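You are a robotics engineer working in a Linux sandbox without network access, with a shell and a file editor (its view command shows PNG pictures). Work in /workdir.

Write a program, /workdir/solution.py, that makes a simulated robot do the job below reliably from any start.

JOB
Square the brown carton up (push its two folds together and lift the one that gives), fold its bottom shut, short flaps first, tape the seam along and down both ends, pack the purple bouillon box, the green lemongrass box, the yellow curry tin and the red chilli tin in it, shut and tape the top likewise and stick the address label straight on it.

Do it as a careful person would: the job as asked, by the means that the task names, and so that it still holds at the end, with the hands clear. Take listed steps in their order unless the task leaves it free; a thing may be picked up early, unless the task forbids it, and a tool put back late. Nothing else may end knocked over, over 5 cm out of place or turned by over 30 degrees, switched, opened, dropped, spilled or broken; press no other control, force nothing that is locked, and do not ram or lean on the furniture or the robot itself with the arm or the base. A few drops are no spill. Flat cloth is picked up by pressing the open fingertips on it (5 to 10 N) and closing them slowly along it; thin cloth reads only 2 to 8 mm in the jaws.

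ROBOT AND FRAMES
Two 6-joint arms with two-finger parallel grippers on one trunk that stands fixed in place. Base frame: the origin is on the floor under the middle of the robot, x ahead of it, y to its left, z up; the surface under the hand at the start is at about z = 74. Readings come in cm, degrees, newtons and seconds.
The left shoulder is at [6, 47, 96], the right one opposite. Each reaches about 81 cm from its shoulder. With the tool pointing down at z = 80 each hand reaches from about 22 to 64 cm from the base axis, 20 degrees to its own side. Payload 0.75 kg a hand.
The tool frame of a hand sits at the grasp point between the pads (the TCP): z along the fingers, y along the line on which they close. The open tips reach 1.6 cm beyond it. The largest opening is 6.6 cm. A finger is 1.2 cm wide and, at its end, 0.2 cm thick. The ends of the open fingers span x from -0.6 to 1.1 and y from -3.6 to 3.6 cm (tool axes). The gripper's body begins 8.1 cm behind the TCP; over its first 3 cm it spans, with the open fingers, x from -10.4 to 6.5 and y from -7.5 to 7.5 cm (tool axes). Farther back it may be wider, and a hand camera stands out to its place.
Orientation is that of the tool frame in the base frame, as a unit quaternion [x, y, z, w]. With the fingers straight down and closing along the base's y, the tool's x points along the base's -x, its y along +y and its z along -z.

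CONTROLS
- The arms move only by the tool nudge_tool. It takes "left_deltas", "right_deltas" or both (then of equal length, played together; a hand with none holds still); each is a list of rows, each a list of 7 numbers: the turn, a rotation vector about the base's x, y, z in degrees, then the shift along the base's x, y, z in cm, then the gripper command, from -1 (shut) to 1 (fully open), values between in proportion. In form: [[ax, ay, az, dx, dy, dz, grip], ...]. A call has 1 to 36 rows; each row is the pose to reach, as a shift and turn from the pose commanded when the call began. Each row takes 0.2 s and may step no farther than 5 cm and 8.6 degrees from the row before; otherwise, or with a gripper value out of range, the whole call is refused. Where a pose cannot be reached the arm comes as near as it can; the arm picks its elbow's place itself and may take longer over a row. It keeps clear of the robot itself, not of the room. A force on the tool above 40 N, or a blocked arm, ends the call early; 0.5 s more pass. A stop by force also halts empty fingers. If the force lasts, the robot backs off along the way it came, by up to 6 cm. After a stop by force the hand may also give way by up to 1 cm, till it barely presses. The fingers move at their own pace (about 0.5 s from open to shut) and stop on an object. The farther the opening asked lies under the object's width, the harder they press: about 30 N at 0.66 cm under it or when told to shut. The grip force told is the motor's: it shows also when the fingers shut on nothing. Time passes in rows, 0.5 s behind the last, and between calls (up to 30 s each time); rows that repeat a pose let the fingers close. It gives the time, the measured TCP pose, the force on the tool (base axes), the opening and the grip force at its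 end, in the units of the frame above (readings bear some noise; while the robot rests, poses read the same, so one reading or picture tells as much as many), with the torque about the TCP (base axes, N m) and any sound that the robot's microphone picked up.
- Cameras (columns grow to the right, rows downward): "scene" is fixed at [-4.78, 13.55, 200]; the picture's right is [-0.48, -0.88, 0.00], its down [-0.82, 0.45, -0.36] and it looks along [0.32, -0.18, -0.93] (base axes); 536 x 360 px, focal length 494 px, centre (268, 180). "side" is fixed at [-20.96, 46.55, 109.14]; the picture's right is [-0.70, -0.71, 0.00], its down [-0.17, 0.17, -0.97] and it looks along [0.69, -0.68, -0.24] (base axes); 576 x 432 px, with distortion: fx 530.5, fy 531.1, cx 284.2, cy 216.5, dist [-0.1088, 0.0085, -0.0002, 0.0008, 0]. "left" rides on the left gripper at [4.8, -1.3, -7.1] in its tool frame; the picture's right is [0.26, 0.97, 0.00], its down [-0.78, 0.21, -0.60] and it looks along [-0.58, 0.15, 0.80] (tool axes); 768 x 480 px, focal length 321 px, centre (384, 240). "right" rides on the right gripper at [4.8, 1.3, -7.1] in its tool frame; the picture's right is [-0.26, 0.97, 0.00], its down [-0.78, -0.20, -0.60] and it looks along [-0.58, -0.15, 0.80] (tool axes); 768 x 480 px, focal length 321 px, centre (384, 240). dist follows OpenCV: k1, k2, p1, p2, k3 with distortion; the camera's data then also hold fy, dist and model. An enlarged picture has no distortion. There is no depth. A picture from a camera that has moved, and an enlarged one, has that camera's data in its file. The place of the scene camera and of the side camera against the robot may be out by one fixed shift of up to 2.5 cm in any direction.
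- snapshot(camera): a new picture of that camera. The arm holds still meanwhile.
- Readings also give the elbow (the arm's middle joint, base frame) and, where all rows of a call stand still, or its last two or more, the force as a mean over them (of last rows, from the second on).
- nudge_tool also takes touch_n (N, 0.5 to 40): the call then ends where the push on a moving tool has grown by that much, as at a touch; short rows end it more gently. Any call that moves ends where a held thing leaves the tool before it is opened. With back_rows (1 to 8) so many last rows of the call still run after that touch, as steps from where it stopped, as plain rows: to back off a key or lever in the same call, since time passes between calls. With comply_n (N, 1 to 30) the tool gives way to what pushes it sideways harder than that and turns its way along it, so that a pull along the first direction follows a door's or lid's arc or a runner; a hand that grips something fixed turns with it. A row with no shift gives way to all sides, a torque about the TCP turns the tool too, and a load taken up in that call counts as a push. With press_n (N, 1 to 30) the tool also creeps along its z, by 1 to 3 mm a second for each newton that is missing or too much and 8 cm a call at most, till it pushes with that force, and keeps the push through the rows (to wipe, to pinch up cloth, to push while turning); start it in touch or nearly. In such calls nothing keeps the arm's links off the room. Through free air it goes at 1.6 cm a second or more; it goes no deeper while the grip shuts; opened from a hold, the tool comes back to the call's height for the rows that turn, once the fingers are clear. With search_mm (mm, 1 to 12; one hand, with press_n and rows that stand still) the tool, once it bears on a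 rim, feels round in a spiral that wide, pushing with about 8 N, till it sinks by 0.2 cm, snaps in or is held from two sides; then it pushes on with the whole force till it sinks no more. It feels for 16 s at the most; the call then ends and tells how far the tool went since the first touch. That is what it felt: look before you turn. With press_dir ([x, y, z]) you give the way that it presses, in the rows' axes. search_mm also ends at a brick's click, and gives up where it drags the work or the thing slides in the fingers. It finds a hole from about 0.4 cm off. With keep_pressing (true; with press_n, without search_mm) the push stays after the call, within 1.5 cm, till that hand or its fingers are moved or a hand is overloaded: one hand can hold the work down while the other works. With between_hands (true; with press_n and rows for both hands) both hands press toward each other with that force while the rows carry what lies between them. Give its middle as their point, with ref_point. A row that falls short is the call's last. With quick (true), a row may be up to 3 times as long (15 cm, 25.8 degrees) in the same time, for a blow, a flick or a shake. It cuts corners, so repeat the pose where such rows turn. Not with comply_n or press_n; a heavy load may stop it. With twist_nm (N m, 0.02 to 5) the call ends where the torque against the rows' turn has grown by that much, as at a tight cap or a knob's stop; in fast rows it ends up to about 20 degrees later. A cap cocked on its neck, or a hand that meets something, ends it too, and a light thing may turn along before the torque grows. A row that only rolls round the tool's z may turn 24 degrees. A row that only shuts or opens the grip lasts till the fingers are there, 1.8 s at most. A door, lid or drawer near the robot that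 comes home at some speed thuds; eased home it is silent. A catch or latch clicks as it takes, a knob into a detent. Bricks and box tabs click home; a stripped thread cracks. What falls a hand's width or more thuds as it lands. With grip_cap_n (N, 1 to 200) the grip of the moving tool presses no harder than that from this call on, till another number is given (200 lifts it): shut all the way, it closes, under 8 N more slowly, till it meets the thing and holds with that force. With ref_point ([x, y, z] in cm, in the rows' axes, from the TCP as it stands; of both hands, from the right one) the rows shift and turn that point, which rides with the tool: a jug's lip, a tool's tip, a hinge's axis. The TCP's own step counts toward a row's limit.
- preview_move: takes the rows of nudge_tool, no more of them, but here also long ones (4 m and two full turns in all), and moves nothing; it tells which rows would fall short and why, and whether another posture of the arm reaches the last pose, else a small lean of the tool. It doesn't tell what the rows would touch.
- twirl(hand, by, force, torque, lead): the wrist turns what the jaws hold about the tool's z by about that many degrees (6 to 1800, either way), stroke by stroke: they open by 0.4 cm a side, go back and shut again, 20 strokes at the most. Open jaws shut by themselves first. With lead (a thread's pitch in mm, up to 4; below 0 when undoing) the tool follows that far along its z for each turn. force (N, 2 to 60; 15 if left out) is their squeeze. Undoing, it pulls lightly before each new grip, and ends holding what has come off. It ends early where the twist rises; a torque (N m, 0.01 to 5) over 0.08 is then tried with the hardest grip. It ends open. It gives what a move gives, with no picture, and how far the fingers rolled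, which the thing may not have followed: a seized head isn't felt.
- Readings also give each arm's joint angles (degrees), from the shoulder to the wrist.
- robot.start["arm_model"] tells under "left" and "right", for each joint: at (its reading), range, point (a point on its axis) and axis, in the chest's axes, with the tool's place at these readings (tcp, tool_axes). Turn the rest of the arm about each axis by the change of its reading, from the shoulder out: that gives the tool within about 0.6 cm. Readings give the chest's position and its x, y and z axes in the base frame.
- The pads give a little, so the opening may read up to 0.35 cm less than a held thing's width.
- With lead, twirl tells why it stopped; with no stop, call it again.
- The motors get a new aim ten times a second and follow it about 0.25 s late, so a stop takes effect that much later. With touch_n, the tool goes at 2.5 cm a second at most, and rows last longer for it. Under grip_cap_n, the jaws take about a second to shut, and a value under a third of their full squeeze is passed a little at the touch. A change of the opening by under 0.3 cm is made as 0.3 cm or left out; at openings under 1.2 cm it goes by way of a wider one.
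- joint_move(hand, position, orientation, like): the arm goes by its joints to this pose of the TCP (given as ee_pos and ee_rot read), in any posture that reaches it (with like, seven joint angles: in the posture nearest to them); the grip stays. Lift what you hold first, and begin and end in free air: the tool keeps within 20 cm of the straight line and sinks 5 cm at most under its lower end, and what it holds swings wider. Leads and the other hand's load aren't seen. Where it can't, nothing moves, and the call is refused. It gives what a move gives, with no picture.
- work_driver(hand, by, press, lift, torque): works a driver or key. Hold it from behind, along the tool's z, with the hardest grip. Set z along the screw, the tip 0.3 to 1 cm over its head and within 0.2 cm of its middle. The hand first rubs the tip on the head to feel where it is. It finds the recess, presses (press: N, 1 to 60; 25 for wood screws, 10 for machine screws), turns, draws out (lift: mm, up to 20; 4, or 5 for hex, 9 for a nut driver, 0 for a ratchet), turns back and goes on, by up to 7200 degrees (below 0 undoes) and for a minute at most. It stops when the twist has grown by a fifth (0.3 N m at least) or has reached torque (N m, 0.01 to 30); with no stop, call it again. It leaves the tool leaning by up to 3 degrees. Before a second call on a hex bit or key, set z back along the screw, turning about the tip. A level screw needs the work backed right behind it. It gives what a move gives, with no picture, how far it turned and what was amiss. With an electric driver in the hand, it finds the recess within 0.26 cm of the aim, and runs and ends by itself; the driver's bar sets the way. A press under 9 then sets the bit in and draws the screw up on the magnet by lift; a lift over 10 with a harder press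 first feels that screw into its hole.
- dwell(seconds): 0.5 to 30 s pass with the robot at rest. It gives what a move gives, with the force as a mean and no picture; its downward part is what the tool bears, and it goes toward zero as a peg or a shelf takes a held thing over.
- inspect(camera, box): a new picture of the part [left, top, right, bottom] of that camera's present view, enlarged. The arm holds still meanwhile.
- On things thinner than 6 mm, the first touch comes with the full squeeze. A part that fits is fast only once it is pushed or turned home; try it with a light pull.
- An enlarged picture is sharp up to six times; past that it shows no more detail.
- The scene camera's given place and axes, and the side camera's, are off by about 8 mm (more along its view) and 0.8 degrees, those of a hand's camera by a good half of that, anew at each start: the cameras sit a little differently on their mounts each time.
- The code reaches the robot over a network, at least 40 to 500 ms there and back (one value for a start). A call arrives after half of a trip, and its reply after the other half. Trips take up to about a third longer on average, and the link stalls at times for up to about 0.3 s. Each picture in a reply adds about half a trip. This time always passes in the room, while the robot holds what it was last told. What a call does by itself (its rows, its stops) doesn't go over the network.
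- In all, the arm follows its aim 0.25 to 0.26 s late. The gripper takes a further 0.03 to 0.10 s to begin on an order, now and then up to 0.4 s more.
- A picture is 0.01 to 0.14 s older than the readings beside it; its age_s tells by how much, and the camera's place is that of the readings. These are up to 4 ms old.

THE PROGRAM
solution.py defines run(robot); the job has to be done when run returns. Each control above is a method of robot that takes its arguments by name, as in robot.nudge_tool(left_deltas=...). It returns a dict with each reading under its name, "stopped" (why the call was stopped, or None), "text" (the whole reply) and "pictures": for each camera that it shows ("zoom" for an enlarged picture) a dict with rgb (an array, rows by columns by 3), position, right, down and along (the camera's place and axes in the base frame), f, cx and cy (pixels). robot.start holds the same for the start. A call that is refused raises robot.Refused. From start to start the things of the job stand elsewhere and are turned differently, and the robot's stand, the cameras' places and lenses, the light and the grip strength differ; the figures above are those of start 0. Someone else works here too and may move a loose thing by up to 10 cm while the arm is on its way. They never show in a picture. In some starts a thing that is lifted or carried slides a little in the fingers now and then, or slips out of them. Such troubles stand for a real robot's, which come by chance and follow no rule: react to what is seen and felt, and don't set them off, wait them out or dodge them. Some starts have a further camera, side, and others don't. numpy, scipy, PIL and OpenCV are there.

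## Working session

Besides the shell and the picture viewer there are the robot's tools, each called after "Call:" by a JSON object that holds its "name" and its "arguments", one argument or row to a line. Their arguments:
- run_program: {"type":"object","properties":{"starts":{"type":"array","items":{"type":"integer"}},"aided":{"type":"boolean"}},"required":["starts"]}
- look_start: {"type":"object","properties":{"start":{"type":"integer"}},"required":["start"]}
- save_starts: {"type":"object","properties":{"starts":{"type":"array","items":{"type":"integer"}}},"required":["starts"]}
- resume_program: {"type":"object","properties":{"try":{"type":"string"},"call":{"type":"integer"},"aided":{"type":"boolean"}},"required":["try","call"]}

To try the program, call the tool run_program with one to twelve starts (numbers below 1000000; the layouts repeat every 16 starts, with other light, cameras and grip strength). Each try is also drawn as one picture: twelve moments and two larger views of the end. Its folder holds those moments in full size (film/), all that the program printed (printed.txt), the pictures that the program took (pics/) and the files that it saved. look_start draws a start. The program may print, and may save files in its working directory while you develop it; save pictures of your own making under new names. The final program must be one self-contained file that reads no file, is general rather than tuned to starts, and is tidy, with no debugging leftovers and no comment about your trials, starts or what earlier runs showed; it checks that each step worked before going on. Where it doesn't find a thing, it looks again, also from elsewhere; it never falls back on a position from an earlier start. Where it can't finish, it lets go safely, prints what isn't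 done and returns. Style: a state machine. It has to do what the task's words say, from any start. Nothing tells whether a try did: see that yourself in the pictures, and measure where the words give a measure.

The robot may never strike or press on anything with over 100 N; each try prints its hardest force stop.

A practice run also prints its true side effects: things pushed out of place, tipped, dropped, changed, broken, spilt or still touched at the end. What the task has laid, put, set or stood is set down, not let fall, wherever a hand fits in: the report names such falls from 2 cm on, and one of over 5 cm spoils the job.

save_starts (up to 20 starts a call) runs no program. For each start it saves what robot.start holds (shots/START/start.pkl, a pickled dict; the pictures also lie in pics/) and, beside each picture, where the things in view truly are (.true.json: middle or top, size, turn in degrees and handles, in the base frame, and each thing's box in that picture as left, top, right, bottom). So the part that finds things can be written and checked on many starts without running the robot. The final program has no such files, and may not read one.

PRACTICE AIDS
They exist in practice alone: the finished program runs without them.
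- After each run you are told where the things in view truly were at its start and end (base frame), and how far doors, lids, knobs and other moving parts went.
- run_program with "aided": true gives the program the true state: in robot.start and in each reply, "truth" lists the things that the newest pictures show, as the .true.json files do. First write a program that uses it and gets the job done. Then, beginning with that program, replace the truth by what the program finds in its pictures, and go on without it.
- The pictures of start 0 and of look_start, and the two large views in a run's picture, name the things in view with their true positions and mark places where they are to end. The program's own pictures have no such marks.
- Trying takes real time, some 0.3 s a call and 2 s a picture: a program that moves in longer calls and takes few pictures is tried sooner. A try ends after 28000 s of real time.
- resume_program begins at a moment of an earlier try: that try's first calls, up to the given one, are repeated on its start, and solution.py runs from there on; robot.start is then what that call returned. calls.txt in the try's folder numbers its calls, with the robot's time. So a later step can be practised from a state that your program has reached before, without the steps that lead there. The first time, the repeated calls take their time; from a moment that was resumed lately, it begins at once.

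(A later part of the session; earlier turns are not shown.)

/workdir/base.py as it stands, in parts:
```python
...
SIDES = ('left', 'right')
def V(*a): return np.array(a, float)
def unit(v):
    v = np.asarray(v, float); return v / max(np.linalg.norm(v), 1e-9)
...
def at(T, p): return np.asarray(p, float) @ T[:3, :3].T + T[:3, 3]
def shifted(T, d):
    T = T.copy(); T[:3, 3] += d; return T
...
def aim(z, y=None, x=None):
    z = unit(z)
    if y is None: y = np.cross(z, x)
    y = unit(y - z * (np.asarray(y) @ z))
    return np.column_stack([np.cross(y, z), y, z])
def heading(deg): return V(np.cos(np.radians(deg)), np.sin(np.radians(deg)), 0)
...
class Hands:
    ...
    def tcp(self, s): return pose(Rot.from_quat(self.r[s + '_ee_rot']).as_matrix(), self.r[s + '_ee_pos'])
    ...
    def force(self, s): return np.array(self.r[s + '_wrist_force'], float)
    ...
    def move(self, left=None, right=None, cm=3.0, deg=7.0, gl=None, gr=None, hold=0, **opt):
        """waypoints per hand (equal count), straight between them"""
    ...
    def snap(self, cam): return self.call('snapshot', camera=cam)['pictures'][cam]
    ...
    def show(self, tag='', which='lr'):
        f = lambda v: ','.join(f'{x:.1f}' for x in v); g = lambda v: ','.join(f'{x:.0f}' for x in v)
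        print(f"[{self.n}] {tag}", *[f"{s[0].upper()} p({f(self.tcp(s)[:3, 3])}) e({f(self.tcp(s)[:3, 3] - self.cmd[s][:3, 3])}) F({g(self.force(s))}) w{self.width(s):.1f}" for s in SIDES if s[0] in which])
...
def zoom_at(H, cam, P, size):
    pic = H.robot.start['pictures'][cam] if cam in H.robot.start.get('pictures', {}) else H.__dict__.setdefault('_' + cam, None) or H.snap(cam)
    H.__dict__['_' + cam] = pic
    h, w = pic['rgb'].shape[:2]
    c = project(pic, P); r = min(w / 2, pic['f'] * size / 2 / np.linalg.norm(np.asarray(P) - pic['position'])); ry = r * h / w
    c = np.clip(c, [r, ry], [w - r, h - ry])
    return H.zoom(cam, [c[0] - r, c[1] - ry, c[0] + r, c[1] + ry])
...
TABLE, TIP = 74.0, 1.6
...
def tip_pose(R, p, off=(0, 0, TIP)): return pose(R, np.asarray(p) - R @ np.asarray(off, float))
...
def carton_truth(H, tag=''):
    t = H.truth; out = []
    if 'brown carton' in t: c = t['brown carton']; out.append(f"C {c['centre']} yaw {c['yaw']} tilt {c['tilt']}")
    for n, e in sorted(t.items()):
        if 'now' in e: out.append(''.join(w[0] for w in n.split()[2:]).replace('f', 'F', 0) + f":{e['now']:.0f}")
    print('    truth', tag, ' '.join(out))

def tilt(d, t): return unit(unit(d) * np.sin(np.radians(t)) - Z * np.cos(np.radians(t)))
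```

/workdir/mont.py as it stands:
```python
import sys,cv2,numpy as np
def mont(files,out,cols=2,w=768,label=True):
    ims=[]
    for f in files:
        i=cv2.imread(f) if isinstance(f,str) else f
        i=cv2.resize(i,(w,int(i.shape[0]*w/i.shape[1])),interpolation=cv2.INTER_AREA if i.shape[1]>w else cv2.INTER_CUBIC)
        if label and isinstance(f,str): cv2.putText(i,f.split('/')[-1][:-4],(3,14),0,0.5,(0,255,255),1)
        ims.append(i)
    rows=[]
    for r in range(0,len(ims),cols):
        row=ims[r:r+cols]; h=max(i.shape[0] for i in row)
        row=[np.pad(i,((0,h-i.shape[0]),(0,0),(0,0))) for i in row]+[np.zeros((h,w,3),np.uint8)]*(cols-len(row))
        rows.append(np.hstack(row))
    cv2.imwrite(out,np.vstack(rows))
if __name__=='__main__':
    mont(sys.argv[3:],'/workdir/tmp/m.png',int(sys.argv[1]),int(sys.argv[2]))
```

Call:
{"name": "run_program", "arguments": {
  "starts": [0],
  "aided": true
}}

```text
start 0: the program ran to its end; ended at 12 s after 14 calls; force stops 0; side effects: none; picture: runs/008_start0/film.png
truly, at the start (base frame, cm): brown carton middle [40.5, -16.9, 74.2], turned -94.0 degrees; purple bouillon box middle [26.2, 4.3, 75.6], turned 63.0 degrees; brown carton inside top [36.1, -16.6, 81.8], turned -94.0 degrees; green lemongrass box middle [30.8, 15.3, 75.7], turned -166.0 degrees; yellow curry tin middle [44.7, 1.9, 75.9], turned -104.0 degrees; red chilli tin middle [35.7, 1.9, 75.8], turned -130.0 degrees; address label middle [54.2, 8.5, 81.5], turned -88.0 degrees; brown carton left wall middle [40.8, -13.4, 74.8], turned to 2.0 degrees (shut 90.0, open 0.0); brown carton left bottom flap middle [32.4, -12.8, 74.8], turned to 0.0 degrees (shut 90.0, open 0.0); brown carton front bottom flap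 middle [31.7, -16.2, 74.2], turned to 0.0 degrees (shut 90.0, open 0.0); brown carton back wall middle [39.4, -31.9, 75.1], turned to 178.0 degrees (shut 90.0, open 0.0); brown carton back bottom flap middle [30.5, -31.2, 75.1], turned to 0.0 degrees (shut 90.0, open 0.0); brown carton left top flap middle [49.3, -14.1, 74.8], turned to 0.0 degrees (shut 90.0, open 0.0); brown carton front top flap middle [49.4, -17.6, 74.2], turned to 0.0 degrees (shut 90.0, open 0.0); brown carton back top flap middle [48.2, -32.6, 75.1], turned to 0.0 degrees (shut 90.0, open 0.0); label feeder middle [56.8, 8.5, 77.7], turned -88.0 degrees
truly, at the end (base frame, cm): brown carton middle [40.5, -16.9, 74.2], turned -94.0 degrees; purple bouillon box middle [26.2, 4.3, 75.6], turned 63.0 degrees; brown carton inside top [36.1, -16.6, 81.8], turned -94.0 degrees; green lemongrass box middle [30.8, 15.3, 75.7], turned -166.0 degrees; yellow curry tin middle [44.7, 1.9, 75.9], turned -104.0 degrees; red chilli tin middle [35.7, 1.9, 75.8], turned -130.0 degrees; address label middle [54.2, 8.5, 81.5], turned -88.0 degrees; brown carton front bottom flap middle [31.7, -16.2, 74.2], turned to 0.0 degrees (shut 90.0, open 0.0); brown carton left bottom flap middle [32.4, -12.8, 74.8], turned to 0.0 degrees (shut 90.0, open 0.0); brown carton back bottom flap middle [30.5, -31.2, 75.1], turned to 0.0 degrees (shut 90.0, open 0.0); brown carton left wall middle [40.8, -13.4, 74.8], turned to 2.0 degrees (shut 90.0, open 0.0); brown carton back wall middle [39.4, -31.9, 75.1], turned to 178.0 degrees (shut 90.0, open 0.0); brown carton front top flap middle [49.4, -17.6, 74.2], turned to 0.0 degrees (shut 90.0, open 0.0); brown carton left top flap middle [49.3, -14.1, 74.8], turned to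 0.0 degrees (shut 90.0, open 0.0); brown carton back top flap middle [48.2, -32.6, 75.1], turned to 0.0 degrees (shut 90.0, open 0.0); blue toothpick holder middle [26.2, 28.5, 76.9], turned -90.0 degrees
truly, parts that move: brown carton left wall turns from 90 (shut) to 0 (open) degrees: 2 at the start, 2 to 2 on the way, 2 at the end; brown carton left bottom flap turns from 90 (shut) to 0 (open) degrees: 0 at the start, 0 to 0 on the way, 0 at the end; brown carton front bottom flap turns from 90 (shut) to 0 (open) degrees: 0 at the start, 0 to 0 on the way, 0 at the end; brown carton back wall turns from 90 (shut) to 0 (open) degrees: 178 at the start, 178 to 178 on the way, 178 at the end; brown carton back bottom flap turns from 90 (shut) to 0 (open) degrees: 0 at the start, 0 to 0 on the way, 0 at the end; brown carton left top flap turns from 90 (shut) to 0 (open) degrees: 0 at the start, 0 to 0 on the way, 0 at the end; brown carton front top flap turns from 90 (shut) to 0 (open) degrees: 0 at the start, 0 to 0 on the way, 0 at the end; brown carton back top flap turns from 90 (shut) to 0 (open) degrees: 0 at the start, 0 to 0 on the way, 0 at the end
[ 24.11 -19.73  80.23] [(array([ 49.,  14., 129.,  22.,  35.,  36.]), np.float64(48.75123019687433)), (array([  49.,   14.,  129., -158.,  -35., -144.]), np.float64(16.724451003265642))]
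[ 53.33 -42.79  81.28] [(array([   9.,   39.,   81.,  -11.,   67., -172.]), np.float64(3.334005885118728)), (array([  9.,  39.,  81., 169., -67.,   8.]), np.float64(6.111344615722771))]
[ 30.96 -20.23  83.34] [(array([ 32.,  30., 100.,  28.,  77.,  22.]), np.float64(39.71662739622157)), (array([  32.,   30.,  100., -152.,  -77., -158.]), np.float64(17.380874583460155))]
```

```bash
cd /workdir; python3 mont.py 3 540 runs/008_start0/pics/*zoom.png
```

```text
(no output)
```

View /workdir/tmp/m.png

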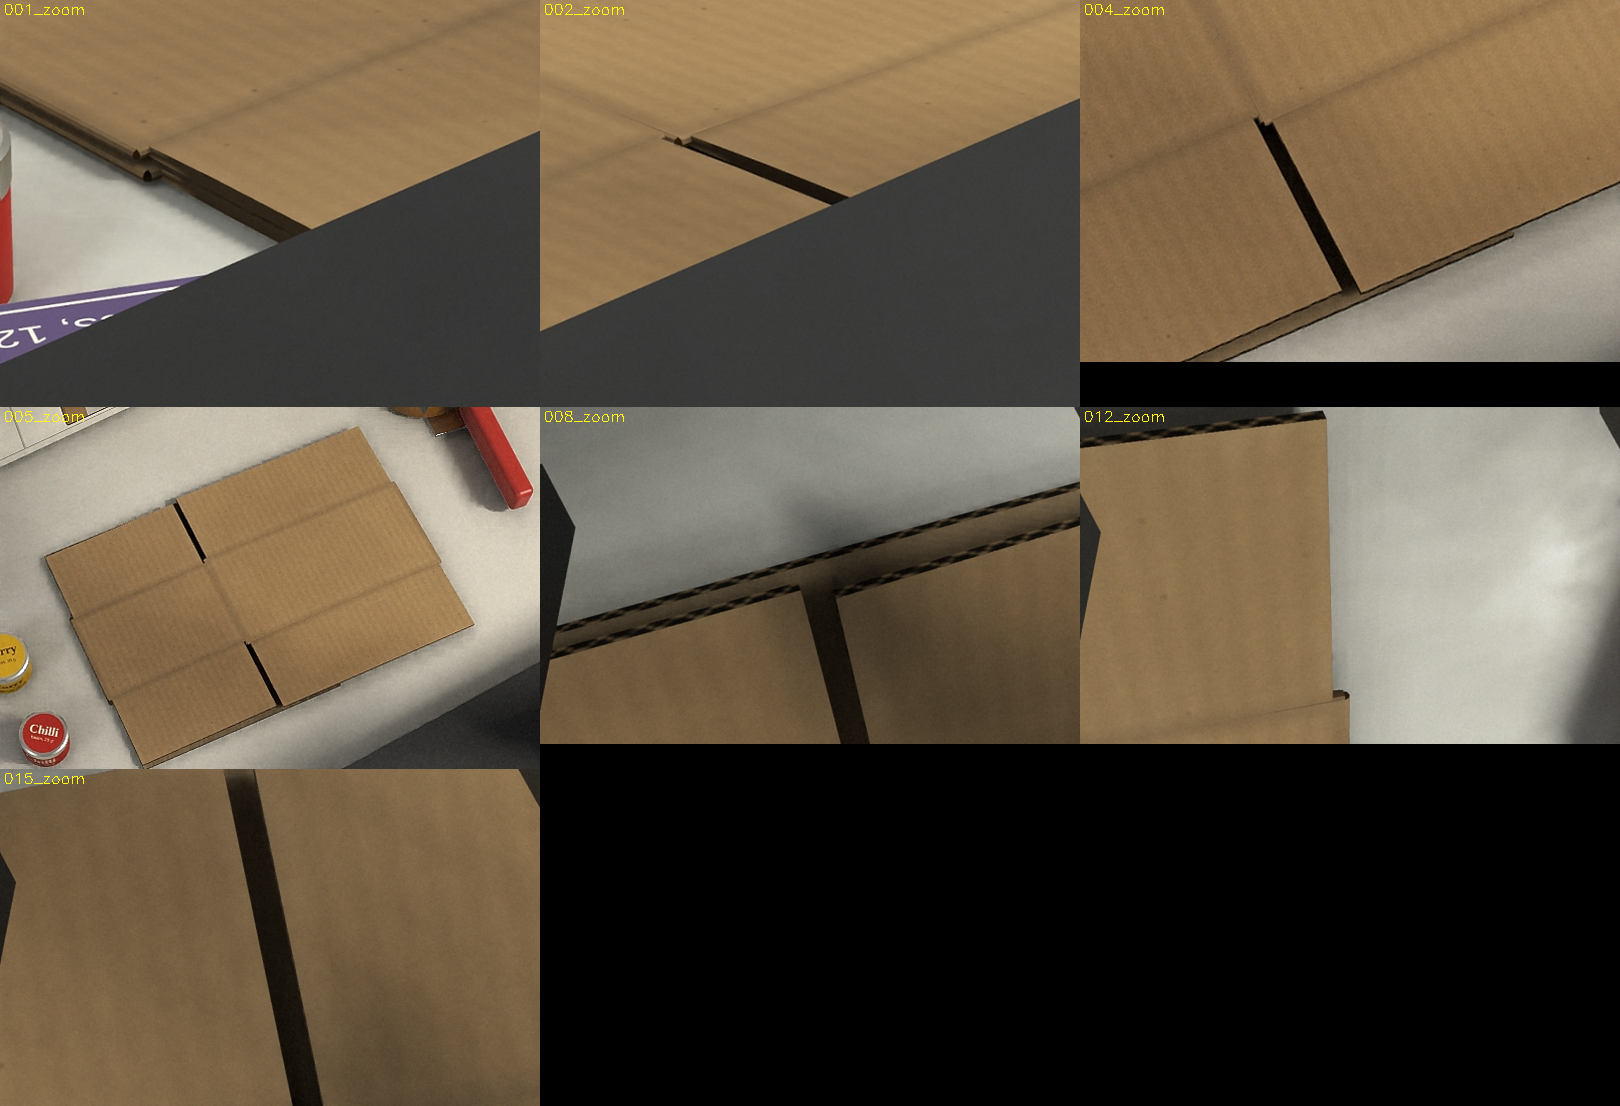

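```bash
cd /workdir; cat > solution.py <<'E'
import sys; sys.path.insert(0,'/workdir')
from base import *
def run(robot):
    H=Hands(robot)
    H.move(gl=-1,gr=-1,hold=2)
    for hl,hr in ((0.1,0.55),(0.1,0.25),(0.25,0.8)):
        c=H.truth['brown carton']; u=heading(c['yaw']); v=np.cross(Z,u); o=V(*c['centre'][:2],TABLE)
        RL=aim(tilt(u,30),x=-v); RR=aim(tilt(-u,30),x=-v)
        Lp=o-12.3*u; Rp=o+27.3*u
        H.move(left=[tip_pose(RL,Lp+Z*10),tip_pose(RL,Lp+Z*2)],right=[tip_pose(RR,Rp+Z*10),tip_pose(RR,Rp+Z*2)],hold=2); H.show()
        for s,h in (('left',hl),('right',hr)):
            r=H.move(**{s:shifted(H.cmd[s],-Z*4)},cm=0.3,touch_n=5); H.show('touch')
            z0=H.tcp(s)[2,3]
            for k in range(3):
                H.move(**{s:shifted(H.cmd[s],Z*(z0+h-H.tcp(s)[2,3]))},hold=1); 
                if abs(z0+h-H.tcp(s)[2,3])<0.05: break
            H.show('lift')
        H.move(left=shifted(H.cmd['left'],u*1.2),right=shifted(H.cmd['right'],-u*1.2),cm=0.5,hold=1); H.show()
        for f in (10,20,30):
            r=H.move(left=H.cmd['left'],right=H.cmd['right'],hold=10,press_n=f,between_hands=True,ref_point=list((H.tcp('left')[:3,3]-H.tcp('right')[:3,3])/2)); H.show(f); carton_truth(H)
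            if f==10: print([l for l in r['text'].split('\n') if not l.startswith(('left_','right_','chest'))])
        zoom_at(H,'side',o+8*u+Z*5,60)
        for s in SIDES: H.cmd[s]=H.tcp(s)
        H.move(left=[shifted(H.cmd['left'],-u*1.2),shifted(H.cmd['left'],-u*1.2+Z*5)],right=[shifted(H.cmd['right'],u*1.5),shifted(H.cmd['right'],u*1.5+Z*5)],cm=1)
        H.snap('scene'); carton_truth(H)
E
```

```text
(no output)
```

Call:
{"name": "run_program", "arguments": {
  "starts": [4],
  "aided": true
}}

```text
start 4: the program ran to its end; ended at 71 s after 49 calls; force stops 0; side effects: st dish was pushed out of place; picture: runs/009_start4/film.png
truly, at the start (base frame, cm): brown carton middle [38.2, -7.2, 74.2], turned -80.0 degrees; purple bouillon box middle [37.1, 15.9, 75.6], turned -93.0 degrees; brown carton inside top [33.8, -8.0, 81.8], turned -80.0 degrees; green lemongrass box middle [35.2, 26.6, 75.7], turned -9.0 degrees; yellow curry tin middle [47.3, 11.6, 75.9], turned 154.0 degrees; red chilli tin middle [47.1, 21.9, 75.8], turned 43.0 degrees; address label middle [57.5, 16.6, 81.5], turned -80.0 degrees; brown carton left bottom flap middle [29.2, -5.3, 74.8], turned to 0.0 degrees (shut 90.0, open 0.0); brown carton front bottom flap middle [29.4, -8.8, 74.2], turned to 0.0 degrees (shut 90.0, open 0.0); brown carton left wall middle [37.5, -3.8, 74.8], turned to 2.0 degrees (shut 90.0, open 0.0); brown carton back bottom flap middle [32.1, -23.6, 75.1], turned to 0.0 degrees (shut 90.0, open 0.0); brown carton back wall middle [40.8, -22.0, 75.1], turned to 178.0 degrees (shut 90.0, open 0.0); black pepper shaker middle [38.4, 41.5, 76.8], turned -90.0 degrees; brown carton left top flap middle [45.9, -2.3, 74.8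], turned to 0.0 degrees (shut 90.0, open 0.0); blue toothpick holder middle [31.2, 38.5, 76.9], turned -90.0 degrees; brown carton front top flap middle [46.9, -5.7, 74.2], turned to 0.0 degrees (shut 90.0, open 0.0)
truly, at the end (base frame, cm): brown carton middle [42.9, -22.8, 74.2], turned -75.0 degrees; purple bouillon box middle [37.1, 15.9, 75.6], turned -93.0 degrees; brown carton inside top [38.6, -23.9, 81.8], turned -75.0 degrees; green lemongrass box middle [35.2, 26.6, 75.7], turned -9.0 degrees; yellow curry tin middle [47.3, 11.6, 75.9], turned 154.0 degrees; red chilli tin middle [47.1, 21.9, 75.8], turned 43.0 degrees; address label middle [57.5, 16.6, 81.5], turned -80.0 degrees; brown carton left wall middle [42.0, -19.4, 74.8], turned to 2.0 degrees (shut 90.0, open 0.0); brown carton back wall middle [46.7, -37.3, 75.1], turned to 178.0 degrees (shut 90.0, open 0.0); brown carton left bottom flap middle [33.8, -21.6, 74.8], turned to 0.0 degrees (shut 90.0, open 0.0); red tape gun middle [48.2, -53.7, 77.0], turned -5.0 degrees; brown carton left top flap middle [50.2, -17.2, 74.8], turned to 0.0 degrees (shut 90.0, open 0.0); brown carton back bottom flap middle [38.1, -39.5, 75.1], turned to 0.0 degrees (shut 90.0, open 0.0); brown carton front bottom flap middle [34.3, -25.1, 74.2], turned to 0.0 degrees (shut 90.0, open 0.0); brown carton back top flap middle [55.3, -35.0, 75.1], turned to 0.0 degrees (shut 90.0, open 0.0); brown carton front top flap middle [51.5, -20.5, 74.2], turned to 0.0 degrees (shut 90.0, open 0.0)
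truly, parts that move: brown carton left bottom flap turns from 90 (shut) to 0 (open) degrees: 0 at the start, 0 to 0 on the way, 0 at the end; brown carton front bottom flap turns from 90 (shut) to 0 (open) degrees: 0 at the start, 0 to 0 on the way, 0 at the end; brown carton left wall turns from 90 (shut) to 0 (open) degrees: 2 at the start, 2 to 2 on the way, 2 at the end; brown carton back bottom flap turns from 90 (shut) to 0 (open) degrees: 0 at the start, 0 to 0 on the way, 0 at the end; brown carton back wall turns from 90 (shut) to 0 (open) degrees: 178 at the start, 178 to 178 on the way, 178 at the end; brown carton left top flap turns from 90 (shut) to 0 (open) degrees: 0 at the start, 0 to 0 on the way, 0 at the end; brown carton front top flap turns from 90 (shut) to 0 (open) degrees: 0 at the start, 0 to 0 on the way, 0 at the end; brown carton back top flap turns from 90 (shut) to 0 (open) degrees: 0 at the start, 0 to 0 on the way, 0 at the end
0 R p(49.3,-47.6,79.3) e(-0.8,2.4,1.9) F(-9,-0,29) w0.0
  ! 35 stopped in row 4 (left hand): the force on the tool changed by as much as was asked; the commanded pose now lies on the row's line, as far along as the tool got []
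[35] touch L p(38.1,-11.3,77.5) e(0.0,0.0,0.0) F(-1,2,-0) w0.0 R p(49.3,-47.6,79.4) e(-0.8,2.3,2.0) F(-0,-1,3) w0.0
[38] lift L p(37.9,-11.0,77.4) e(-0.2,0.3,-1.2) F(6,-8,-6) w0.0 R p(49.3,-47.6,79.4) e(-0.8,2.3,2.0) F(-0,0,1) w0.0
  ! 39 stopped in row 3 (right hand): the force on the tool changed by as much as was asked; the commanded pose now lies on the row's line, as far along as the tool got []
[39] touch L p(37.9,-11.0,77.4) e(-0.2,0.3,-1.1) F(-3,4,0) w0.0 R p(49.4,-47.6,79.4) e(0.0,0.0,0.0) F(1,-1,1) w0.0
[42] lift L p(37.9,-11.0,77.4) e(-0.2,0.3,-1.1) F(-2,2,0) w0.0 R p(49.0,-47.5,80.2) e(-0.4,0.1,-0.9) F(2,-1,-5) w0.0
[43]  L p(38.4,-12.0,77.8) e(-0.1,0.5,-0.7) F(-8,15,3) w0.0 R p(48.9,-46.6,80.5) e(-0.1,-0.1,-0.5) F(10,-2,-3) w0.0
  ! 44 None ['left hand out of reach, approached as far as the arm can: row 6 (row 6: joint 2 at its end (1 is at the shoulder); short by 0.0 cm and 0.0 degrees)']
[44] 10 L p(39.0,-14.1,78.0) e(0.0,0.0,0.0) F(3,-4,1) w0.0 R p(48.2,-44.2,80.4) e(0.0,0.0,0.0) F(9,-2,-4) w0.0
    truth  C [42.9, -22.8, 74.2] yaw -75.0 tilt 0 bbf:0 btf:0 bw:178 fbf:0 ftf:0 lbf:0 ltf:0 lw:2
['time_s: 66.8', 'left hand out of reach, approached as far as the arm can: row 6 (row 6: joint 2 at its end (1 is at the shoulder); short by 0.0 cm and 0.0 degrees)', "left joints allow a turn about the tool's z of: [240.0, -100.0]", "right joints allow a turn about the tool's z of: [210.0, -130.0]"]
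  ! 45 None ['left hand out of reach, approached as far as the arm can: row 1 (row 1: joint 2 at its end (1 is at the shoulder); short by 0.0 cm and 0.0 degrees)']
[45] 20 L p(39.0,-14.1,78.0) e(0.0,0.0,0.0) F(4,-6,1) w0.0 R p(48.0,-43.7,80.4) e(0.0,0.0,0.0) F(10,-1,-4) w0.0
    truth  C [42.9, -22.8, 74.2] yaw -75.0 tilt 0 bbf:0 btf:0 bw:178 fbf:0 ftf:0 lbf:0 ltf:0 lw:2
  ! 46 None ['left hand out of reach, approached as far as the arm can: row 1 (row 1: joint 2 at its end (1 is at the shoulder); short by 0.0 cm and 0.0 degrees)']
[46] 30 L p(38.9,-14.1,77.9) e(0.0,0.0,0.0) F(0,-0,1) w0.0 R p(47.8,-43.1,80.3) e(0.0,0.0,0.0) F(9,-2,-3) w0.0
    truth  C [42.9, -22.8, 74.2] yaw -75.0 tilt 0 bbf:0 btf:0 bw:178 fbf:0 ftf:0 lbf:0 ltf:0 lw:2
    truth  C [42.9, -22.8, 74.2] yaw -75.0 tilt 0 bbf:0 btf:0 bw:178 fbf:0 ftf:0 lbf:0 ltf:0 lw:2
```

```bash
cd /workdir; head -30 runs/009_start4/printed.txt | cut -c1-170; python3 mont.py 3 500 runs/009_start4/pics/*zoom.png
```

```text
[2]  L p(35.6,5.7,77.9) e(-0.3,0.0,0.5) F(1,-1,3) w0.0 R p(42.8,-34.9,78.3) e(-0.3,0.0,0.9) F(2,-1,2) w0.0
  ! 3 stopped in row 7 (left hand): the force on the tool changed by as much as was asked; the commanded pose now lies on the row's line, as far along as the tool got []
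[3] touch L p(35.4,6.0,75.9) e(0.0,0.0,0.0) F(-0,0,-2) w0.0 R p(42.8,-34.9,78.3) e(-0.3,0.0,0.9) F(1,-0,-0) w0.0
[6] lift L p(35.4,6.1,75.9) e(0.0,0.1,-0.3) F(-1,0,-2) w0.0 R p(42.8,-34.9,78.3) e(-0.3,0.0,0.9) F(1,-0,-0) w0.0
  ! 7 stopped in row 4 (right hand): the force on the tool changed by as much as was asked; the commanded pose now lies on the row's line, as far along as the tool got []
[7] touch L p(35.4,6.1,75.9) e(0.0,0.1,-0.2) F(-1,2,-0) w0.0 R p(42.7,-34.7,78.0) e(0.0,0.0,0.0) F(1,1,0) w0.0
[10] lift L p(35.4,6.1,75.9) e(0.0,0.1,-0.2) F(-1,1,-0) w0.0 R p(42.5,-34.7,78.6) e(-0.2,-0.0,-0.6) F(4,0,-4) w0.0
[11]  L p(35.7,5.1,76.3) e(0.1,0.2,0.1) F(-6,5,2) w0.0 R p(42.4,-33.7,78.8) e(-0.1,-0.2,-0.4) F(8,0,-5) w0.0
[12] 10 L p(36.5,0.6,76.4) e(0.9,-4.2,0.3) F(-5,8,3) w0.0 R p(41.7,-29.2,78.7) e(-0.8,4.3,-0.5) F(6,1,-2) w0.0
    truth  C [38.2, -7.2, 74.2] yaw -80.0 tilt 0 bbf:0 btf:0 bw:178 fbf:0 ftf:0 lbf:0 ltf:0 lw:2
['time_s: 18.5', "left joints allow a turn about the tool's z of: [210.0, -140.0]", "right joints allow a turn about the tool's z of: [200.0, -140.0]"]
[13] 20 L p(37.7,-5.9,76.8) e(2.1,-10.7,0.6) F(-6,9,3) w0.0 R p(40.3,-22.9,78.5) e(-2.2,10.6,-0.7) F(-6,-3,3) w0.0
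    truth  C [38.2, -7.2, 74.2] yaw -80.0 tilt 0 bbf:0 btf:0 bw:178 fbf:0 ftf:0 lbf:0 ltf:0 lw:2
[14] 30 L p(39.4,-12.0,76.8) e(3.8,-16.8,0.7) F(-10,19,3) w0.0 R p(39.7,-17.1,77.9) e(-2.8,16.4,-1.3) F(-4,-8,3) w0.0
    truth  C [38.2, -7.2, 74.2] yaw -80.0 tilt 0 bbf:0 btf:0 bw:178 fbf:0 ftf:0 lbf:0 ltf:0 lw:2
    truth  C [37.7, -6.7, 74.2] yaw -79.0 tilt 0 bbf:0 btf:0 bw:178 fbf:0 ftf:0 lbf:0 ltf:0 lw:2
[18]  L p(34.9,5.3,78.4) e(-0.4,-0.9,1.0) F(1,-1,3) w0.0 R p(42.8,-33.1,77.8) e(-0.3,1.1,0.4) F(0,-0,3) w0.0
  ! 19 stopped in row 14 (left hand): the force on the tool changed by as much as was asked; the commanded pose now lies on the row's line, as far along as the tool got [
[19] touch L p(34.7,5.5,75.1) e(0.0,0.0,0.0) F(1,-1,0) w0.0 R p(42.7,-33.2,77.8) e(-0.3,1.1,0.4) F(0,-0,0) w0.0
[22] lift L p(34.7,5.6,75.2) e(-0.0,0.1,-0.2) F(2,-3,-2) w0.0 R p(42.7,-33.2,77.8) e(-0.3,1.1,0.4) F(1,1,-1) w0.0
  ! 23 stopped in row 5 (right hand): the force on the tool changed by as much as was asked; the commanded pose now lies on the row's line, as far along as the tool got [
[23] touch L p(34.7,5.6,75.2) e(-0.1,0.1,-0.2) F(1,-1,1) w0.0 R p(42.8,-33.2,77.3) e(0.0,0.0,0.0) F(-3,-1,2) w0.0
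[26] lift L p(34.7,5.6,75.2) e(-0.1,0.1,-0.2) F(0,-1,-0) w0.0 R p(42.5,-33.2,77.3) e(-0.3,-0.0,-0.6) F(0,-0,-5) w0.0
[27]  L p(35.0,4.7,75.4) e(0.0,0.4,-0.0) F(-5,6,3) w0.0 R p(42.3,-32.1,77.5) e(-0.2,-0.1,-0.5) F(5,1,-4) w0.0
[28] 10 L p(36.0,0.2,75.5) e(1.1,-4.1,0.1) F(-6,6,2) w0.0 R p(41.6,-27.6,77.4) e(-1.0,4.4,-0.5) F(4,1,-2) w0.0
    truth  C [38.7, -11.3, 74.2] yaw -79.0 tilt 0 bbf:0 btf:0 bw:178 fbf:0 ftf:0 lbf:0 ltf:0 lw:2
['time_s: 43.8', "left joints allow a turn about the tool's z of: [200.0, -140.0]", "right joints allow a turn about the tool's z of: [200.0, -140.0]"]
[29] 20 L p(37.4,-6.0,75.6) e(2.5,-10.3,0.2) F(-7,12,3) w0.0 R p(39.9,-21.3,77.3) e(-2.6,10.7,-0.7) F(-6,-3,3) w0.0
    truth  C [40.3, -17.3, 74.3] yaw -76.0 tilt 0 bbf:0 btf:0 bw:178 fbf:0 ftf:0 lbf:0 ltf:0 lw:2
[30] 30 L p(40.0,-11.6,75.4) e(5.1,-15.9,0.0) F(-13,25,4) w0.0 R p(40.1,-16.5,76.8) e(-2.5,15.5,-1.2) F(-4,-12,3) w0.0
```

View /workdir/tmp/m.png

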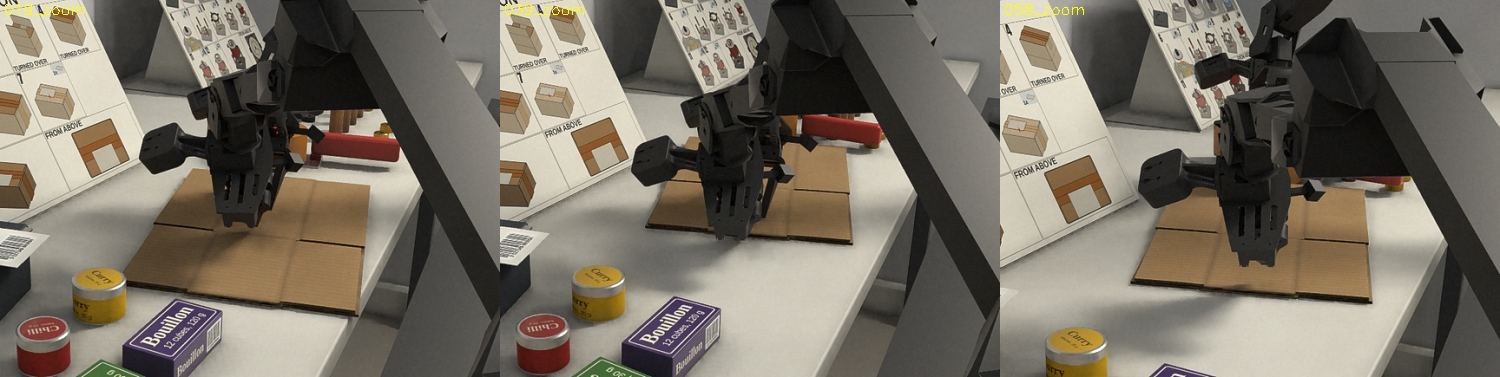

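```bash
cd /workdir
cat >> base.py <<'E'
def feel(H, s, d, most, step=0.4, push=7.0):
    """step along d until the hand stops following and pushes; returns measured pose at contact, leaves it pressing"""
    d = unit(d); last = H.tcp(s)[:3, 3] @ d; still = 0
    for k in range(int(most / step) + 1):
        H.move(**{s: shifted(H.cmd[s], d * step)}, hold=1)
        now = H.tcp(s)[:3, 3] @ d
        if now - last < 0.4 * step and -H.force(s) @ d > push: return H.tcp(s)
        last = now
    return None
E
cat > solution.py <<'E'
import sys; sys.path.insert(0,'/workdir')
from base import *
def run(robot):
    H=Hands(robot)
    H.move(gl=-1,gr=-1,hold=2)
    c=H.truth['brown carton']; u=heading(c['yaw']); v=np.cross(Z,u); o=V(*c['centre'][:2],TABLE)
    RL=aim(tilt(u,30),x=-v); RR=aim(tilt(-u,30),x=-v)
    Lp=o-12.3*u; Rp=o+27.3*u
    H.move(left=[tip_pose(RL,Lp+Z*10),tip_pose(RL,Lp+Z*0.6)],right=[tip_pose(RR,Rp+Z*10),tip_pose(RR,Rp+Z*0.6)],hold=2); H.show()
    feel(H,'left',-Z,3); TR=feel(H,'right',-Z,3); H.show('touch')
    def height(h):
        for k in range(5):
            e=TR[2,3]+h-H.tcp('right')[2,3]
            if abs(e)<0.07: break
            H.move(right=shifted(H.cmd['right'],Z*e),hold=1)
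    for h in (0.6,0.35,0.85):
        height(h); H.show(h)
        C=H.cmd['right'].copy()
        for k in range(8):
            H.move(right=shifted(H.cmd['right'],-u*(2.0 if k==0 else 0.8)),cm=0.5,hold=2); H.show(); carton_truth(H)
            if H.force('right')@u>25: break
        if h==0.6: zoom_at(H,'scene',o+8*u+Z*5,60)
        if H.truth['brown carton left wall']['now']>4: break
        H.move(right=C,cm=1,hold=1)
E
```

```text
(no output)
```

Call:
{"name": "run_program", "arguments": {
  "starts": [4],
  "aided": true
}}

```text
start 4: the program ran to its end; ended at 63 s after 47 calls; force stops 0; side effects: none; picture: runs/010_start4/film.png
truly, at the start (base frame, cm): brown carton middle [38.2, -7.2, 74.2], turned -80.0 degrees; purple bouillon box middle [37.1, 15.9, 75.6], turned -93.0 degrees; brown carton inside top [33.8, -8.0, 81.8], turned -80.0 degrees; green lemongrass box middle [35.2, 26.6, 75.7], turned -9.0 degrees; yellow curry tin middle [47.3, 11.6, 75.9], turned 154.0 degrees; red chilli tin middle [47.1, 21.9, 75.8], turned 43.0 degrees; address label middle [57.5, 16.6, 81.5], turned -80.0 degrees; brown carton left bottom flap middle [29.2, -5.3, 74.8], turned to 0.0 degrees (shut 90.0, open 0.0); brown carton front bottom flap middle [29.4, -8.8, 74.2], turned to 0.0 degrees (shut 90.0, open 0.0); brown carton left wall middle [37.5, -3.8, 74.8], turned to 2.0 degrees (shut 90.0, open 0.0); brown carton back bottom flap middle [32.1, -23.6, 75.1], turned to 0.0 degrees (shut 90.0, open 0.0); brown carton back wall middle [40.8, -22.0, 75.1], turned to 178.0 degrees (shut 90.0, open 0.0); black pepper shaker middle [38.4, 41.5, 76.8], turned -90.0 degrees; brown carton left top flap middle [45.9, -2.3, 74.8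], turned to 0.0 degrees (shut 90.0, open 0.0); blue toothpick holder middle [31.2, 38.5, 76.9], turned -90.0 degrees; brown carton front top flap middle [46.9, -5.7, 74.2], turned to 0.0 degrees (shut 90.0, open 0.0)
truly, at the end (base frame, cm): brown carton middle [38.2, -7.2, 74.2], turned -80.0 degrees; purple bouillon box middle [37.1, 15.9, 75.6], turned -93.0 degrees; brown carton inside top [33.8, -8.0, 81.8], turned -80.0 degrees; green lemongrass box middle [35.2, 26.6, 75.7], turned -9.0 degrees; yellow curry tin middle [47.3, 11.6, 75.9], turned 154.0 degrees; red chilli tin middle [47.1, 21.9, 75.8], turned 43.0 degrees; address label middle [57.5, 16.6, 81.5], turned -80.0 degrees; red tape gun middle [43.8, -44.2, 76.9], turned 6.0 degrees; brown carton left wall middle [37.5, -3.8, 74.8], turned to 2.0 degrees (shut 90.0, open 0.0); brown carton right wall middle [41.4, -25.5, 74.4], turned to 2.0 degrees (shut 90.0, open 0.0); brown carton right bottom flap middle [33.1, -27.0, 74.4], turned to -0.0 degrees (shut 90.0, open 0.0); brown carton left top flap middle [45.9, -2.3, 74.8], turned to 0.0 degrees (shut 90.0, open 0.0); brown carton back wall middle [40.8, -22.0, 75.1], turned to 178.0 degrees (shut 90.0, open 0.0); brown carton left bottom flap middle [29.2, -5.3, 74.8], turned to 0.0 degrees (shut 90.0, open 0.0); brown carton back bottom flap middle [32.1, -23.6, 75.1], turned to 0.0 degrees (shut 90.0, open 0.0); brown carton front top flap middle [46.9, -5.7, 74.2], turned to 0.0 degrees (shut 90.0, open 0.0)
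truly, parts that move: brown carton left bottom flap turns from 90 (shut) to 0 (open) degrees: 0 at the start, 0 to 0 on the way, 0 at the end; brown carton front bottom flap turns from 90 (shut) to 0 (open) degrees: 0 at the start, 0 to 0 on the way, 0 at the end; brown carton left wall turns from 90 (shut) to 0 (open) degrees: 2 at the start, 2 to 2 on the way, 2 at the end; brown carton back bottom flap turns from 90 (shut) to 0 (open) degrees: 0 at the start, 0 to 0 on the way, 0 at the end; brown carton back wall turns from 90 (shut) to 0 (open) degrees: 178 at the start, 178 to 178 on the way, 178 at the end; brown carton left top flap turns from 90 (shut) to 0 (open) degrees: 0 at the start, 0 to 0 on the way, 0 at the end; brown carton front top flap turns from 90 (shut) to 0 (open) degrees: 0 at the start, 0 to 0 on the way, 0 at the end; brown carton back top flap turns from 90 (shut) to 0 (open) degrees: 0 at the start, 0 to 0 on the way, 0 at the end

    truth  C [38.2, -7.2, 74.2] yaw -80.0 tilt 0 bbf:0 btf:0 bw:178 fbf:0 ftf:0 lbf:0 ltf:0 lw:2
[32]  L p(35.7,5.7,75.2) e(-0.2,0.0,0.8) F(-6,8,15) w0.0 R p(41.7,-29.0,77.4) e(-0.3,-0.1,0.2) F(0,0,1) w0.0
    truth  C [38.2, -7.2, 74.2] yaw -80.0 tilt 0 bbf:0 btf:0 bw:178 fbf:0 ftf:0 lbf:0 ltf:0 lw:2
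[33]  L p(35.7,5.7,75.2) e(-0.2,0.0,0.8) F(-7,9,15) w0.0 R p(41.5,-28.2,77.4) e(-0.4,-0.0,0.3) F(0,-1,0) w0.0
    truth  C [38.2, -7.2, 74.2] yaw -80.0 tilt 0 bbf:0 btf:0 bw:178 fbf:0 ftf:0 lbf:0 ltf:0 lw:2
[34]  L p(35.7,5.7,75.2) e(-0.2,0.0,0.8) F(-7,9,15) w0.0 R p(41.3,-27.5,77.4) e(-0.4,-0.1,0.2) F(-3,-1,2) w0.0
    truth  C [38.2, -7.2, 74.2] yaw -80.0 tilt 0 bbf:0 btf:0 bw:178 fbf:0 ftf:0 lbf:0 ltf:0 lw:2
[38] 0.85 L p(35.7,5.7,75.2) e(-0.2,0.0,0.8) F(-7,10,14) w0.0 R p(42.3,-34.7,78.0) e(-0.8,0.2,-0.3) F(-0,-0,-4) w0.0
[39]  L p(35.7,5.7,75.2) e(-0.2,0.0,0.8) F(-6,9,14) w0.0 R p(42.2,-33.0,78.2) e(-0.5,-0.1,-0.2) F(7,0,-4) w0.0
    truth  C [38.2, -7.2, 74.2] yaw -80.0 tilt 0 bbf:0 btf:0 bw:178 fbf:0 ftf:0 lbf:0 ltf:0 lw:2
[40]  L p(35.7,5.7,75.2) e(-0.2,0.0,0.8) F(-7,9,15) w0.0 R p(42.1,-32.1,78.2) e(-0.5,0.0,-0.2) F(6,1,-4) w0.0
    truth  C [38.2, -7.2, 74.2] yaw -80.0 tilt 0 bbf:0 btf:0 bw:178 fbf:0 ftf:0 lbf:0 ltf:0 lw:2
[41]  L p(35.7,5.7,75.2) e(-0.2,0.0,0.8) F(-7,9,15) w0.0 R p(42.0,-31.3,78.2) e(-0.4,0.0,-0.2) F(4,0,-4) w0.0
    truth  C [38.2, -7.2, 74.2] yaw -80.0 tilt 0 bbf:0 btf:0 bw:178 fbf:0 ftf:0 lbf:0 ltf:0 lw:2
[42]  L p(35.7,5.7,75.2) e(-0.2,0.0,0.8) F(-7,9,15) w0.0 R p(41.9,-30.6,78.2) e(-0.4,-0.0,-0.2) F(8,1,-5) w0.0
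    truth  C [38.2, -7.2, 74.2] yaw -80.0 tilt 0 bbf:0 btf:0 bw:178 fbf:0 ftf:0 lbf:0 ltf:0 lw:2
[43]  L p(35.7,5.7,75.2) e(-0.2,0.0,0.8) F(-7,9,14) w0.0 R p(41.7,-29.9,78.2) e(-0.4,-0.1,-0.2) F(6,-0,-4) w0.0
    truth  C [38.2, -7.2, 74.2] yaw -80.0 tilt 0 bbf:0 btf:0 bw:178 fbf:0 ftf:0 lbf:0 ltf:0 lw:2
[44]  L p(35.7,5.7,75.2) e(-0.2,0.0,0.8) F(-6,8,14) w0.0 R p(41.5,-29.1,78.2) e(-0.5,-0.1,-0.2) F(2,1,-3) w0.0
    truth  C [38.2, -7.2, 74.2] yaw -80.0 tilt 0 bbf:0 btf:0 bw:178 fbf:0 ftf:0 lbf:0 ltf:0 lw:2
[45]  L p(35.7,5.7,75.2) e(-0.2,0.0,0.8) F(-6,9,15) w0.0 R p(41.4,-28.3,78.2) e(-0.5,-0.1,-0.2) F(2,0,-4) w0.0
    truth  C [38.2, -7.2, 74.2] yaw -80.0 tilt 0 bbf:0 btf:0 bw:178 fbf:0 ftf:0 lbf:0 ltf:0 lw:2
[46]  L p(35.7,5.7,75.2) e(-0.2,0.0,0.8) F(-7,9,16) w0.0 R p(41.2,-27.6,78.2) e(-0.6,-0.2,-0.2) F(3,-1,-4) w0.0
    truth  C [38.2, -7.2, 74.2] yaw -80.0 tilt 0 bbf:0 btf:0 bw:178 fbf:0 ftf:0 lbf:0 ltf:0 lw:2
```

```bash
cd /workdir; cat > solution.py <<'E'
import sys; sys.path.insert(0,'/workdir')
from base import *
def run(robot):
    H=Hands(robot)
    H.move(gl=-1,gr=1,hold=2)
    c=H.truth['brown carton']; u=heading(c['yaw']); v=np.cross(Z,u); o=V(*c['centre'][:2],TABLE)
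    RL=aim(tilt(u,30),x=-v); RR=aim(tilt(-u,17),x=-v)
    Lp=o-12.0*u; Rp=o+27.3*u; off=(0,-3.4,TIP)
    H.move(left=[tip_pose(RL,Lp+Z*10),tip_pose(RL,Lp+Z*0.3)],right=[tip_pose(RR,Rp+Z*10,off),tip_pose(RR,Rp+Z*0.3,off)],hold=2)
    feel(H,'left',-Z,3); TR=feel(H,'right',-Z,3); H.show('touch'); print(at(TR,off))
    def height(h):
        for k in range(5):
            e=TR[2,3]+h-H.tcp('right')[2,3]
            if abs(e)<0.07: break
            H.move(right=shifted(H.cmd['right'],Z*e),hold=1)
    for h in (0.8,0.55,0.25):
        height(h); H.show(h,'r')
        C=H.cmd['right'].copy()
        for k in range(5):
            H.move(right=shifted(H.cmd['right'],-u*(3.0 if k==0 else 1.0)),cm=0.5,hold=2)
            if H.force('right')@u>25 or H.truth['brown carton left wall']['now']>4: break
        H.show(); carton_truth(H)
        if H.truth['brown carton left wall']['now']>4: break
        H.move(right=C,cm=1,hold=1)
    zoom_at(H,'scene',o+8*u+Z*5,60)
E
```

```text
(no output)
```

Call:
{"name": "run_program", "arguments": {
  "starts": [4],
  "aided": true
}}

```text
start 4: the program ran to its end; ended at 50 s after 37 calls; force stops 0; side effects: kit carton is still touched; picture: runs/011_start4/film.png
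truly, at the start (base frame, cm): brown carton middle [38.2, -7.2, 74.2], turned -80.0 degrees; purple bouillon box middle [37.1, 15.9, 75.6], turned -93.0 degrees; brown carton inside top [33.8, -8.0, 81.8], turned -80.0 degrees; green lemongrass box middle [35.2, 26.6, 75.7], turned -9.0 degrees; yellow curry tin middle [47.3, 11.6, 75.9], turned 154.0 degrees; red chilli tin middle [47.1, 21.9, 75.8], turned 43.0 degrees; address label middle [57.5, 16.6, 81.5], turned -80.0 degrees; brown carton left bottom flap middle [29.2, -5.3, 74.8], turned to 0.0 degrees (shut 90.0, open 0.0); brown carton front bottom flap middle [29.4, -8.8, 74.2], turned to 0.0 degrees (shut 90.0, open 0.0); brown carton left wall middle [37.5, -3.8, 74.8], turned to 2.0 degrees (shut 90.0, open 0.0); brown carton back bottom flap middle [32.1, -23.6, 75.1], turned to 0.0 degrees (shut 90.0, open 0.0); brown carton back wall middle [40.8, -22.0, 75.1], turned to 178.0 degrees (shut 90.0, open 0.0); black pepper shaker middle [38.4, 41.5, 76.8], turned -90.0 degrees; brown carton left top flap middle [45.9, -2.3, 74.8], turned to 0.0 degrees (shut 90.0, open 0.0); blue toothpick holder middle [31.2, 38.5, 76.9], turned -90.0 degrees; brown carton front top flap middle [46.9, -5.7, 74.2], turned to 0.0 degrees (shut 90.0, open 0.0)
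truly, at the end (base frame, cm): brown carton middle [39.1, -5.5, 74.2], turned -80.0 degrees; purple bouillon box middle [37.1, 15.9, 75.6], turned -93.0 degrees; brown carton inside top [34.7, -6.2, 81.8], turned -80.0 degrees; green lemongrass box middle [35.2, 26.6, 75.7], turned -9.0 degrees; yellow curry tin middle [47.3, 11.6, 75.9], turned 154.0 degrees; red chilli tin middle [47.1, 21.9, 75.8], turned 43.0 degrees; address label middle [57.5, 16.6, 81.5], turned -80.0 degrees; brown carton right wall middle [42.3, -23.7, 74.4], turned to 2.0 degrees (shut 90.0, open 0.0); brown carton left wall middle [38.5, -2.0, 74.8], turned to 2.0 degrees (shut 90.0, open 0.0); brown carton right bottom flap middle [33.9, -25.2, 74.4], turned to -0.0 degrees (shut 90.0, open 0.0); brown carton back wall middle [41.7, -20.2, 75.1], turned to 178.0 degrees (shut 90.0, open 0.0); brown carton left top flap middle [46.8, -0.5, 74.8], turned to 0.0 degrees (shut 90.0, open 0.0); brown carton left bottom flap middle [30.1, -3.5, 74.8], turned to 0.0 degrees (shut 90.0, open 0.0); brown carton right top flap middle [50.6, -22.2, 74.4], turned to -0.0 degrees (shut 90.0, open 0.0); red tape gun middle [43.6, -44.5, 76.9], turned 7.0 degrees; brown carton back bottom flap middle [32.9, -21.8, 75.1], turned to 0.0 degrees (shut 90.0, open 0.0)
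truly, parts that move: brown carton left bottom flap turns from 90 (shut) to 0 (open) degrees: 0 at the start, 0 to 0 on the way, 0 at the end; brown carton front bottom flap turns from 90 (shut) to 0 (open) degrees: 0 at the start, 0 to 0 on the way, 0 at the end; brown carton left wall turns from 90 (shut) to 0 (open) degrees: 2 at the start, 2 to 2 on the way, 2 at the end; brown carton back bottom flap turns from 90 (shut) to 0 (open) degrees: 0 at the start, 0 to 0 on the way, 0 at the end; brown carton back wall turns from 90 (shut) to 0 (open) degrees: 178 at the start, 178 to 178 on the way, 178 at the end; brown carton left top flap turns from 90 (shut) to 0 (open) degrees: 0 at the start, 0 to 0 on the way, 0 at the end; brown carton front top flap turns from 90 (shut) to 0 (open) degrees: 0 at the start, 0 to 0 on the way, 0 at the end; brown carton back top flap turns from 90 (shut) to 0 (open) degrees: 0 at the start, 0 to 0 on the way, 0 at the end
[8] touch L p(35.5,5.5,75.2) e(-0.4,0.1,0.7) F(-7,8,13) w0.0 R p(42.0,-31.3,76.6) e(-0.5,0.0,1.0) F(-7,-2,13) w6.5
[ 42.43 -34.03  74.03]
[11] 0.8 R p(41.7,-31.4,77.4) e(-0.8,-0.1,-0.4) F(1,0,-5) w6.6
[16]  L p(35.8,5.5,75.2) e(-0.2,0.1,0.7) F(-6,8,13) w0.0 R p(40.7,-24.8,78.2) e(-0.5,-0.3,0.4) F(-6,-2,1) w6.6
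    truth  C [38.0, -6.1, 74.2] yaw -80.0 tilt 0 bbf:0 btf:0 bw:178 fbf:0 ftf:0 lbf:0 ltf:0 lw:2
[21] 0.55 R p(42.4,-31.2,77.1) e(-0.0,0.1,0.7) F(1,-0,3) w6.6
[26]  L p(36.7,6.1,75.2) e(0.7,0.7,0.7) F(-4,12,14) w0.0 R p(42.5,-28.3,76.6) e(1.3,-3.8,0.2) F(-2,-18,3) w6.6
    truth  C [38.9, -5.4, 74.2] yaw -80.0 tilt 0 bbf:0 btf:0 bw:178 fbf:0 ftf:0 lbf:0 ltf:0 lw:2
[30] 0.25 R p(42.0,-31.3,76.8) e(-0.5,0.1,-0.3) F(6,2,-5) w6.6
[35]  L p(36.9,6.2,75.2) e(0.9,0.8,0.7) F(-4,11,13) w0.0 R p(42.5,-28.3,77.2) e(1.3,-3.9,0.1) F(-3,-18,3) w6.6
    truth  C [39.3, -5.3, 74.3] yaw -79.0 tilt 0 bbf:0 btf:0 bw:178 fbf:-0 ftf:-0 lbf:0 ltf:0 lw:2
```

```bash
cd /workdir
cat > solution.py <<'E'
import sys; sys.path.insert(0,'/workdir')
from base import *
def run(robot):
    H=Hands(robot)
    H.move(gl=-1,gr=-1,hold=2)
    for tl,tr,hr in ((32,10,0.2),(32,25,0.6)):
        c=H.truth['brown carton']; u=heading(c['yaw']); v=np.cross(Z,u); o=V(*c['centre'][:2],TABLE)
        RL=aim(tilt(u,tl),x=-v); RR=aim(tilt(-u,tr),x=-v)
        Lp=o-12.0*u; Rp=o+27.0*u
        H.move(left=[tip_pose(RL,Lp+Z*6),tip_pose(RL,Lp+Z*0.3)],right=[tip_pose(RR,Rp+Z*6),tip_pose(RR,Rp+Z*0.3)],hold=2)
        TL=feel(H,'left',-Z,3); TR=feel(H,'right',-Z,3); H.show('touch')
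        H.move(left=shifted(TL,u*1.5-Z*0.3),right=shifted(TR,-u*1.5+Z*hr),cm=0.5,hold=1); H.show()
        for f in (20,30):
            r=H.move(left=H.cmd['left'],right=H.cmd['right'],hold=15,press_n=f,between_hands=True,ref_point=list((H.tcp('left')[:3,3]-H.tcp('right')[:3,3])/2)); H.show(f); carton_truth(H)
        if H.truth['brown carton left wall']['now']<4:
            r=H.move(left=H.cmd['left'],right=shifted(H.cmd['right'],Z*2),cm=0.15,press_n=f,between_hands=True,ref_point=list((H.tcp('left')[:3,3]-H.tcp('right')[:3,3])/2)); H.show('lift'); carton_truth(H)
        zoom_at(H,'scene',o+8*u+Z*5,60)
        if H.truth['brown carton left wall']['now']>4: break
        H.move(left=[shifted(H.cmd['left'],-u*1.2),shifted(H.cmd['left'],-u*1.2+Z*5)],right=[shifted(H.cmd['right'],u*1.5),shifted(H.cmd['right'],u*1.5+Z*5)],cm=1)
        H.snap('scene'); carton_truth(H)
E
```

```text
(no output)
```

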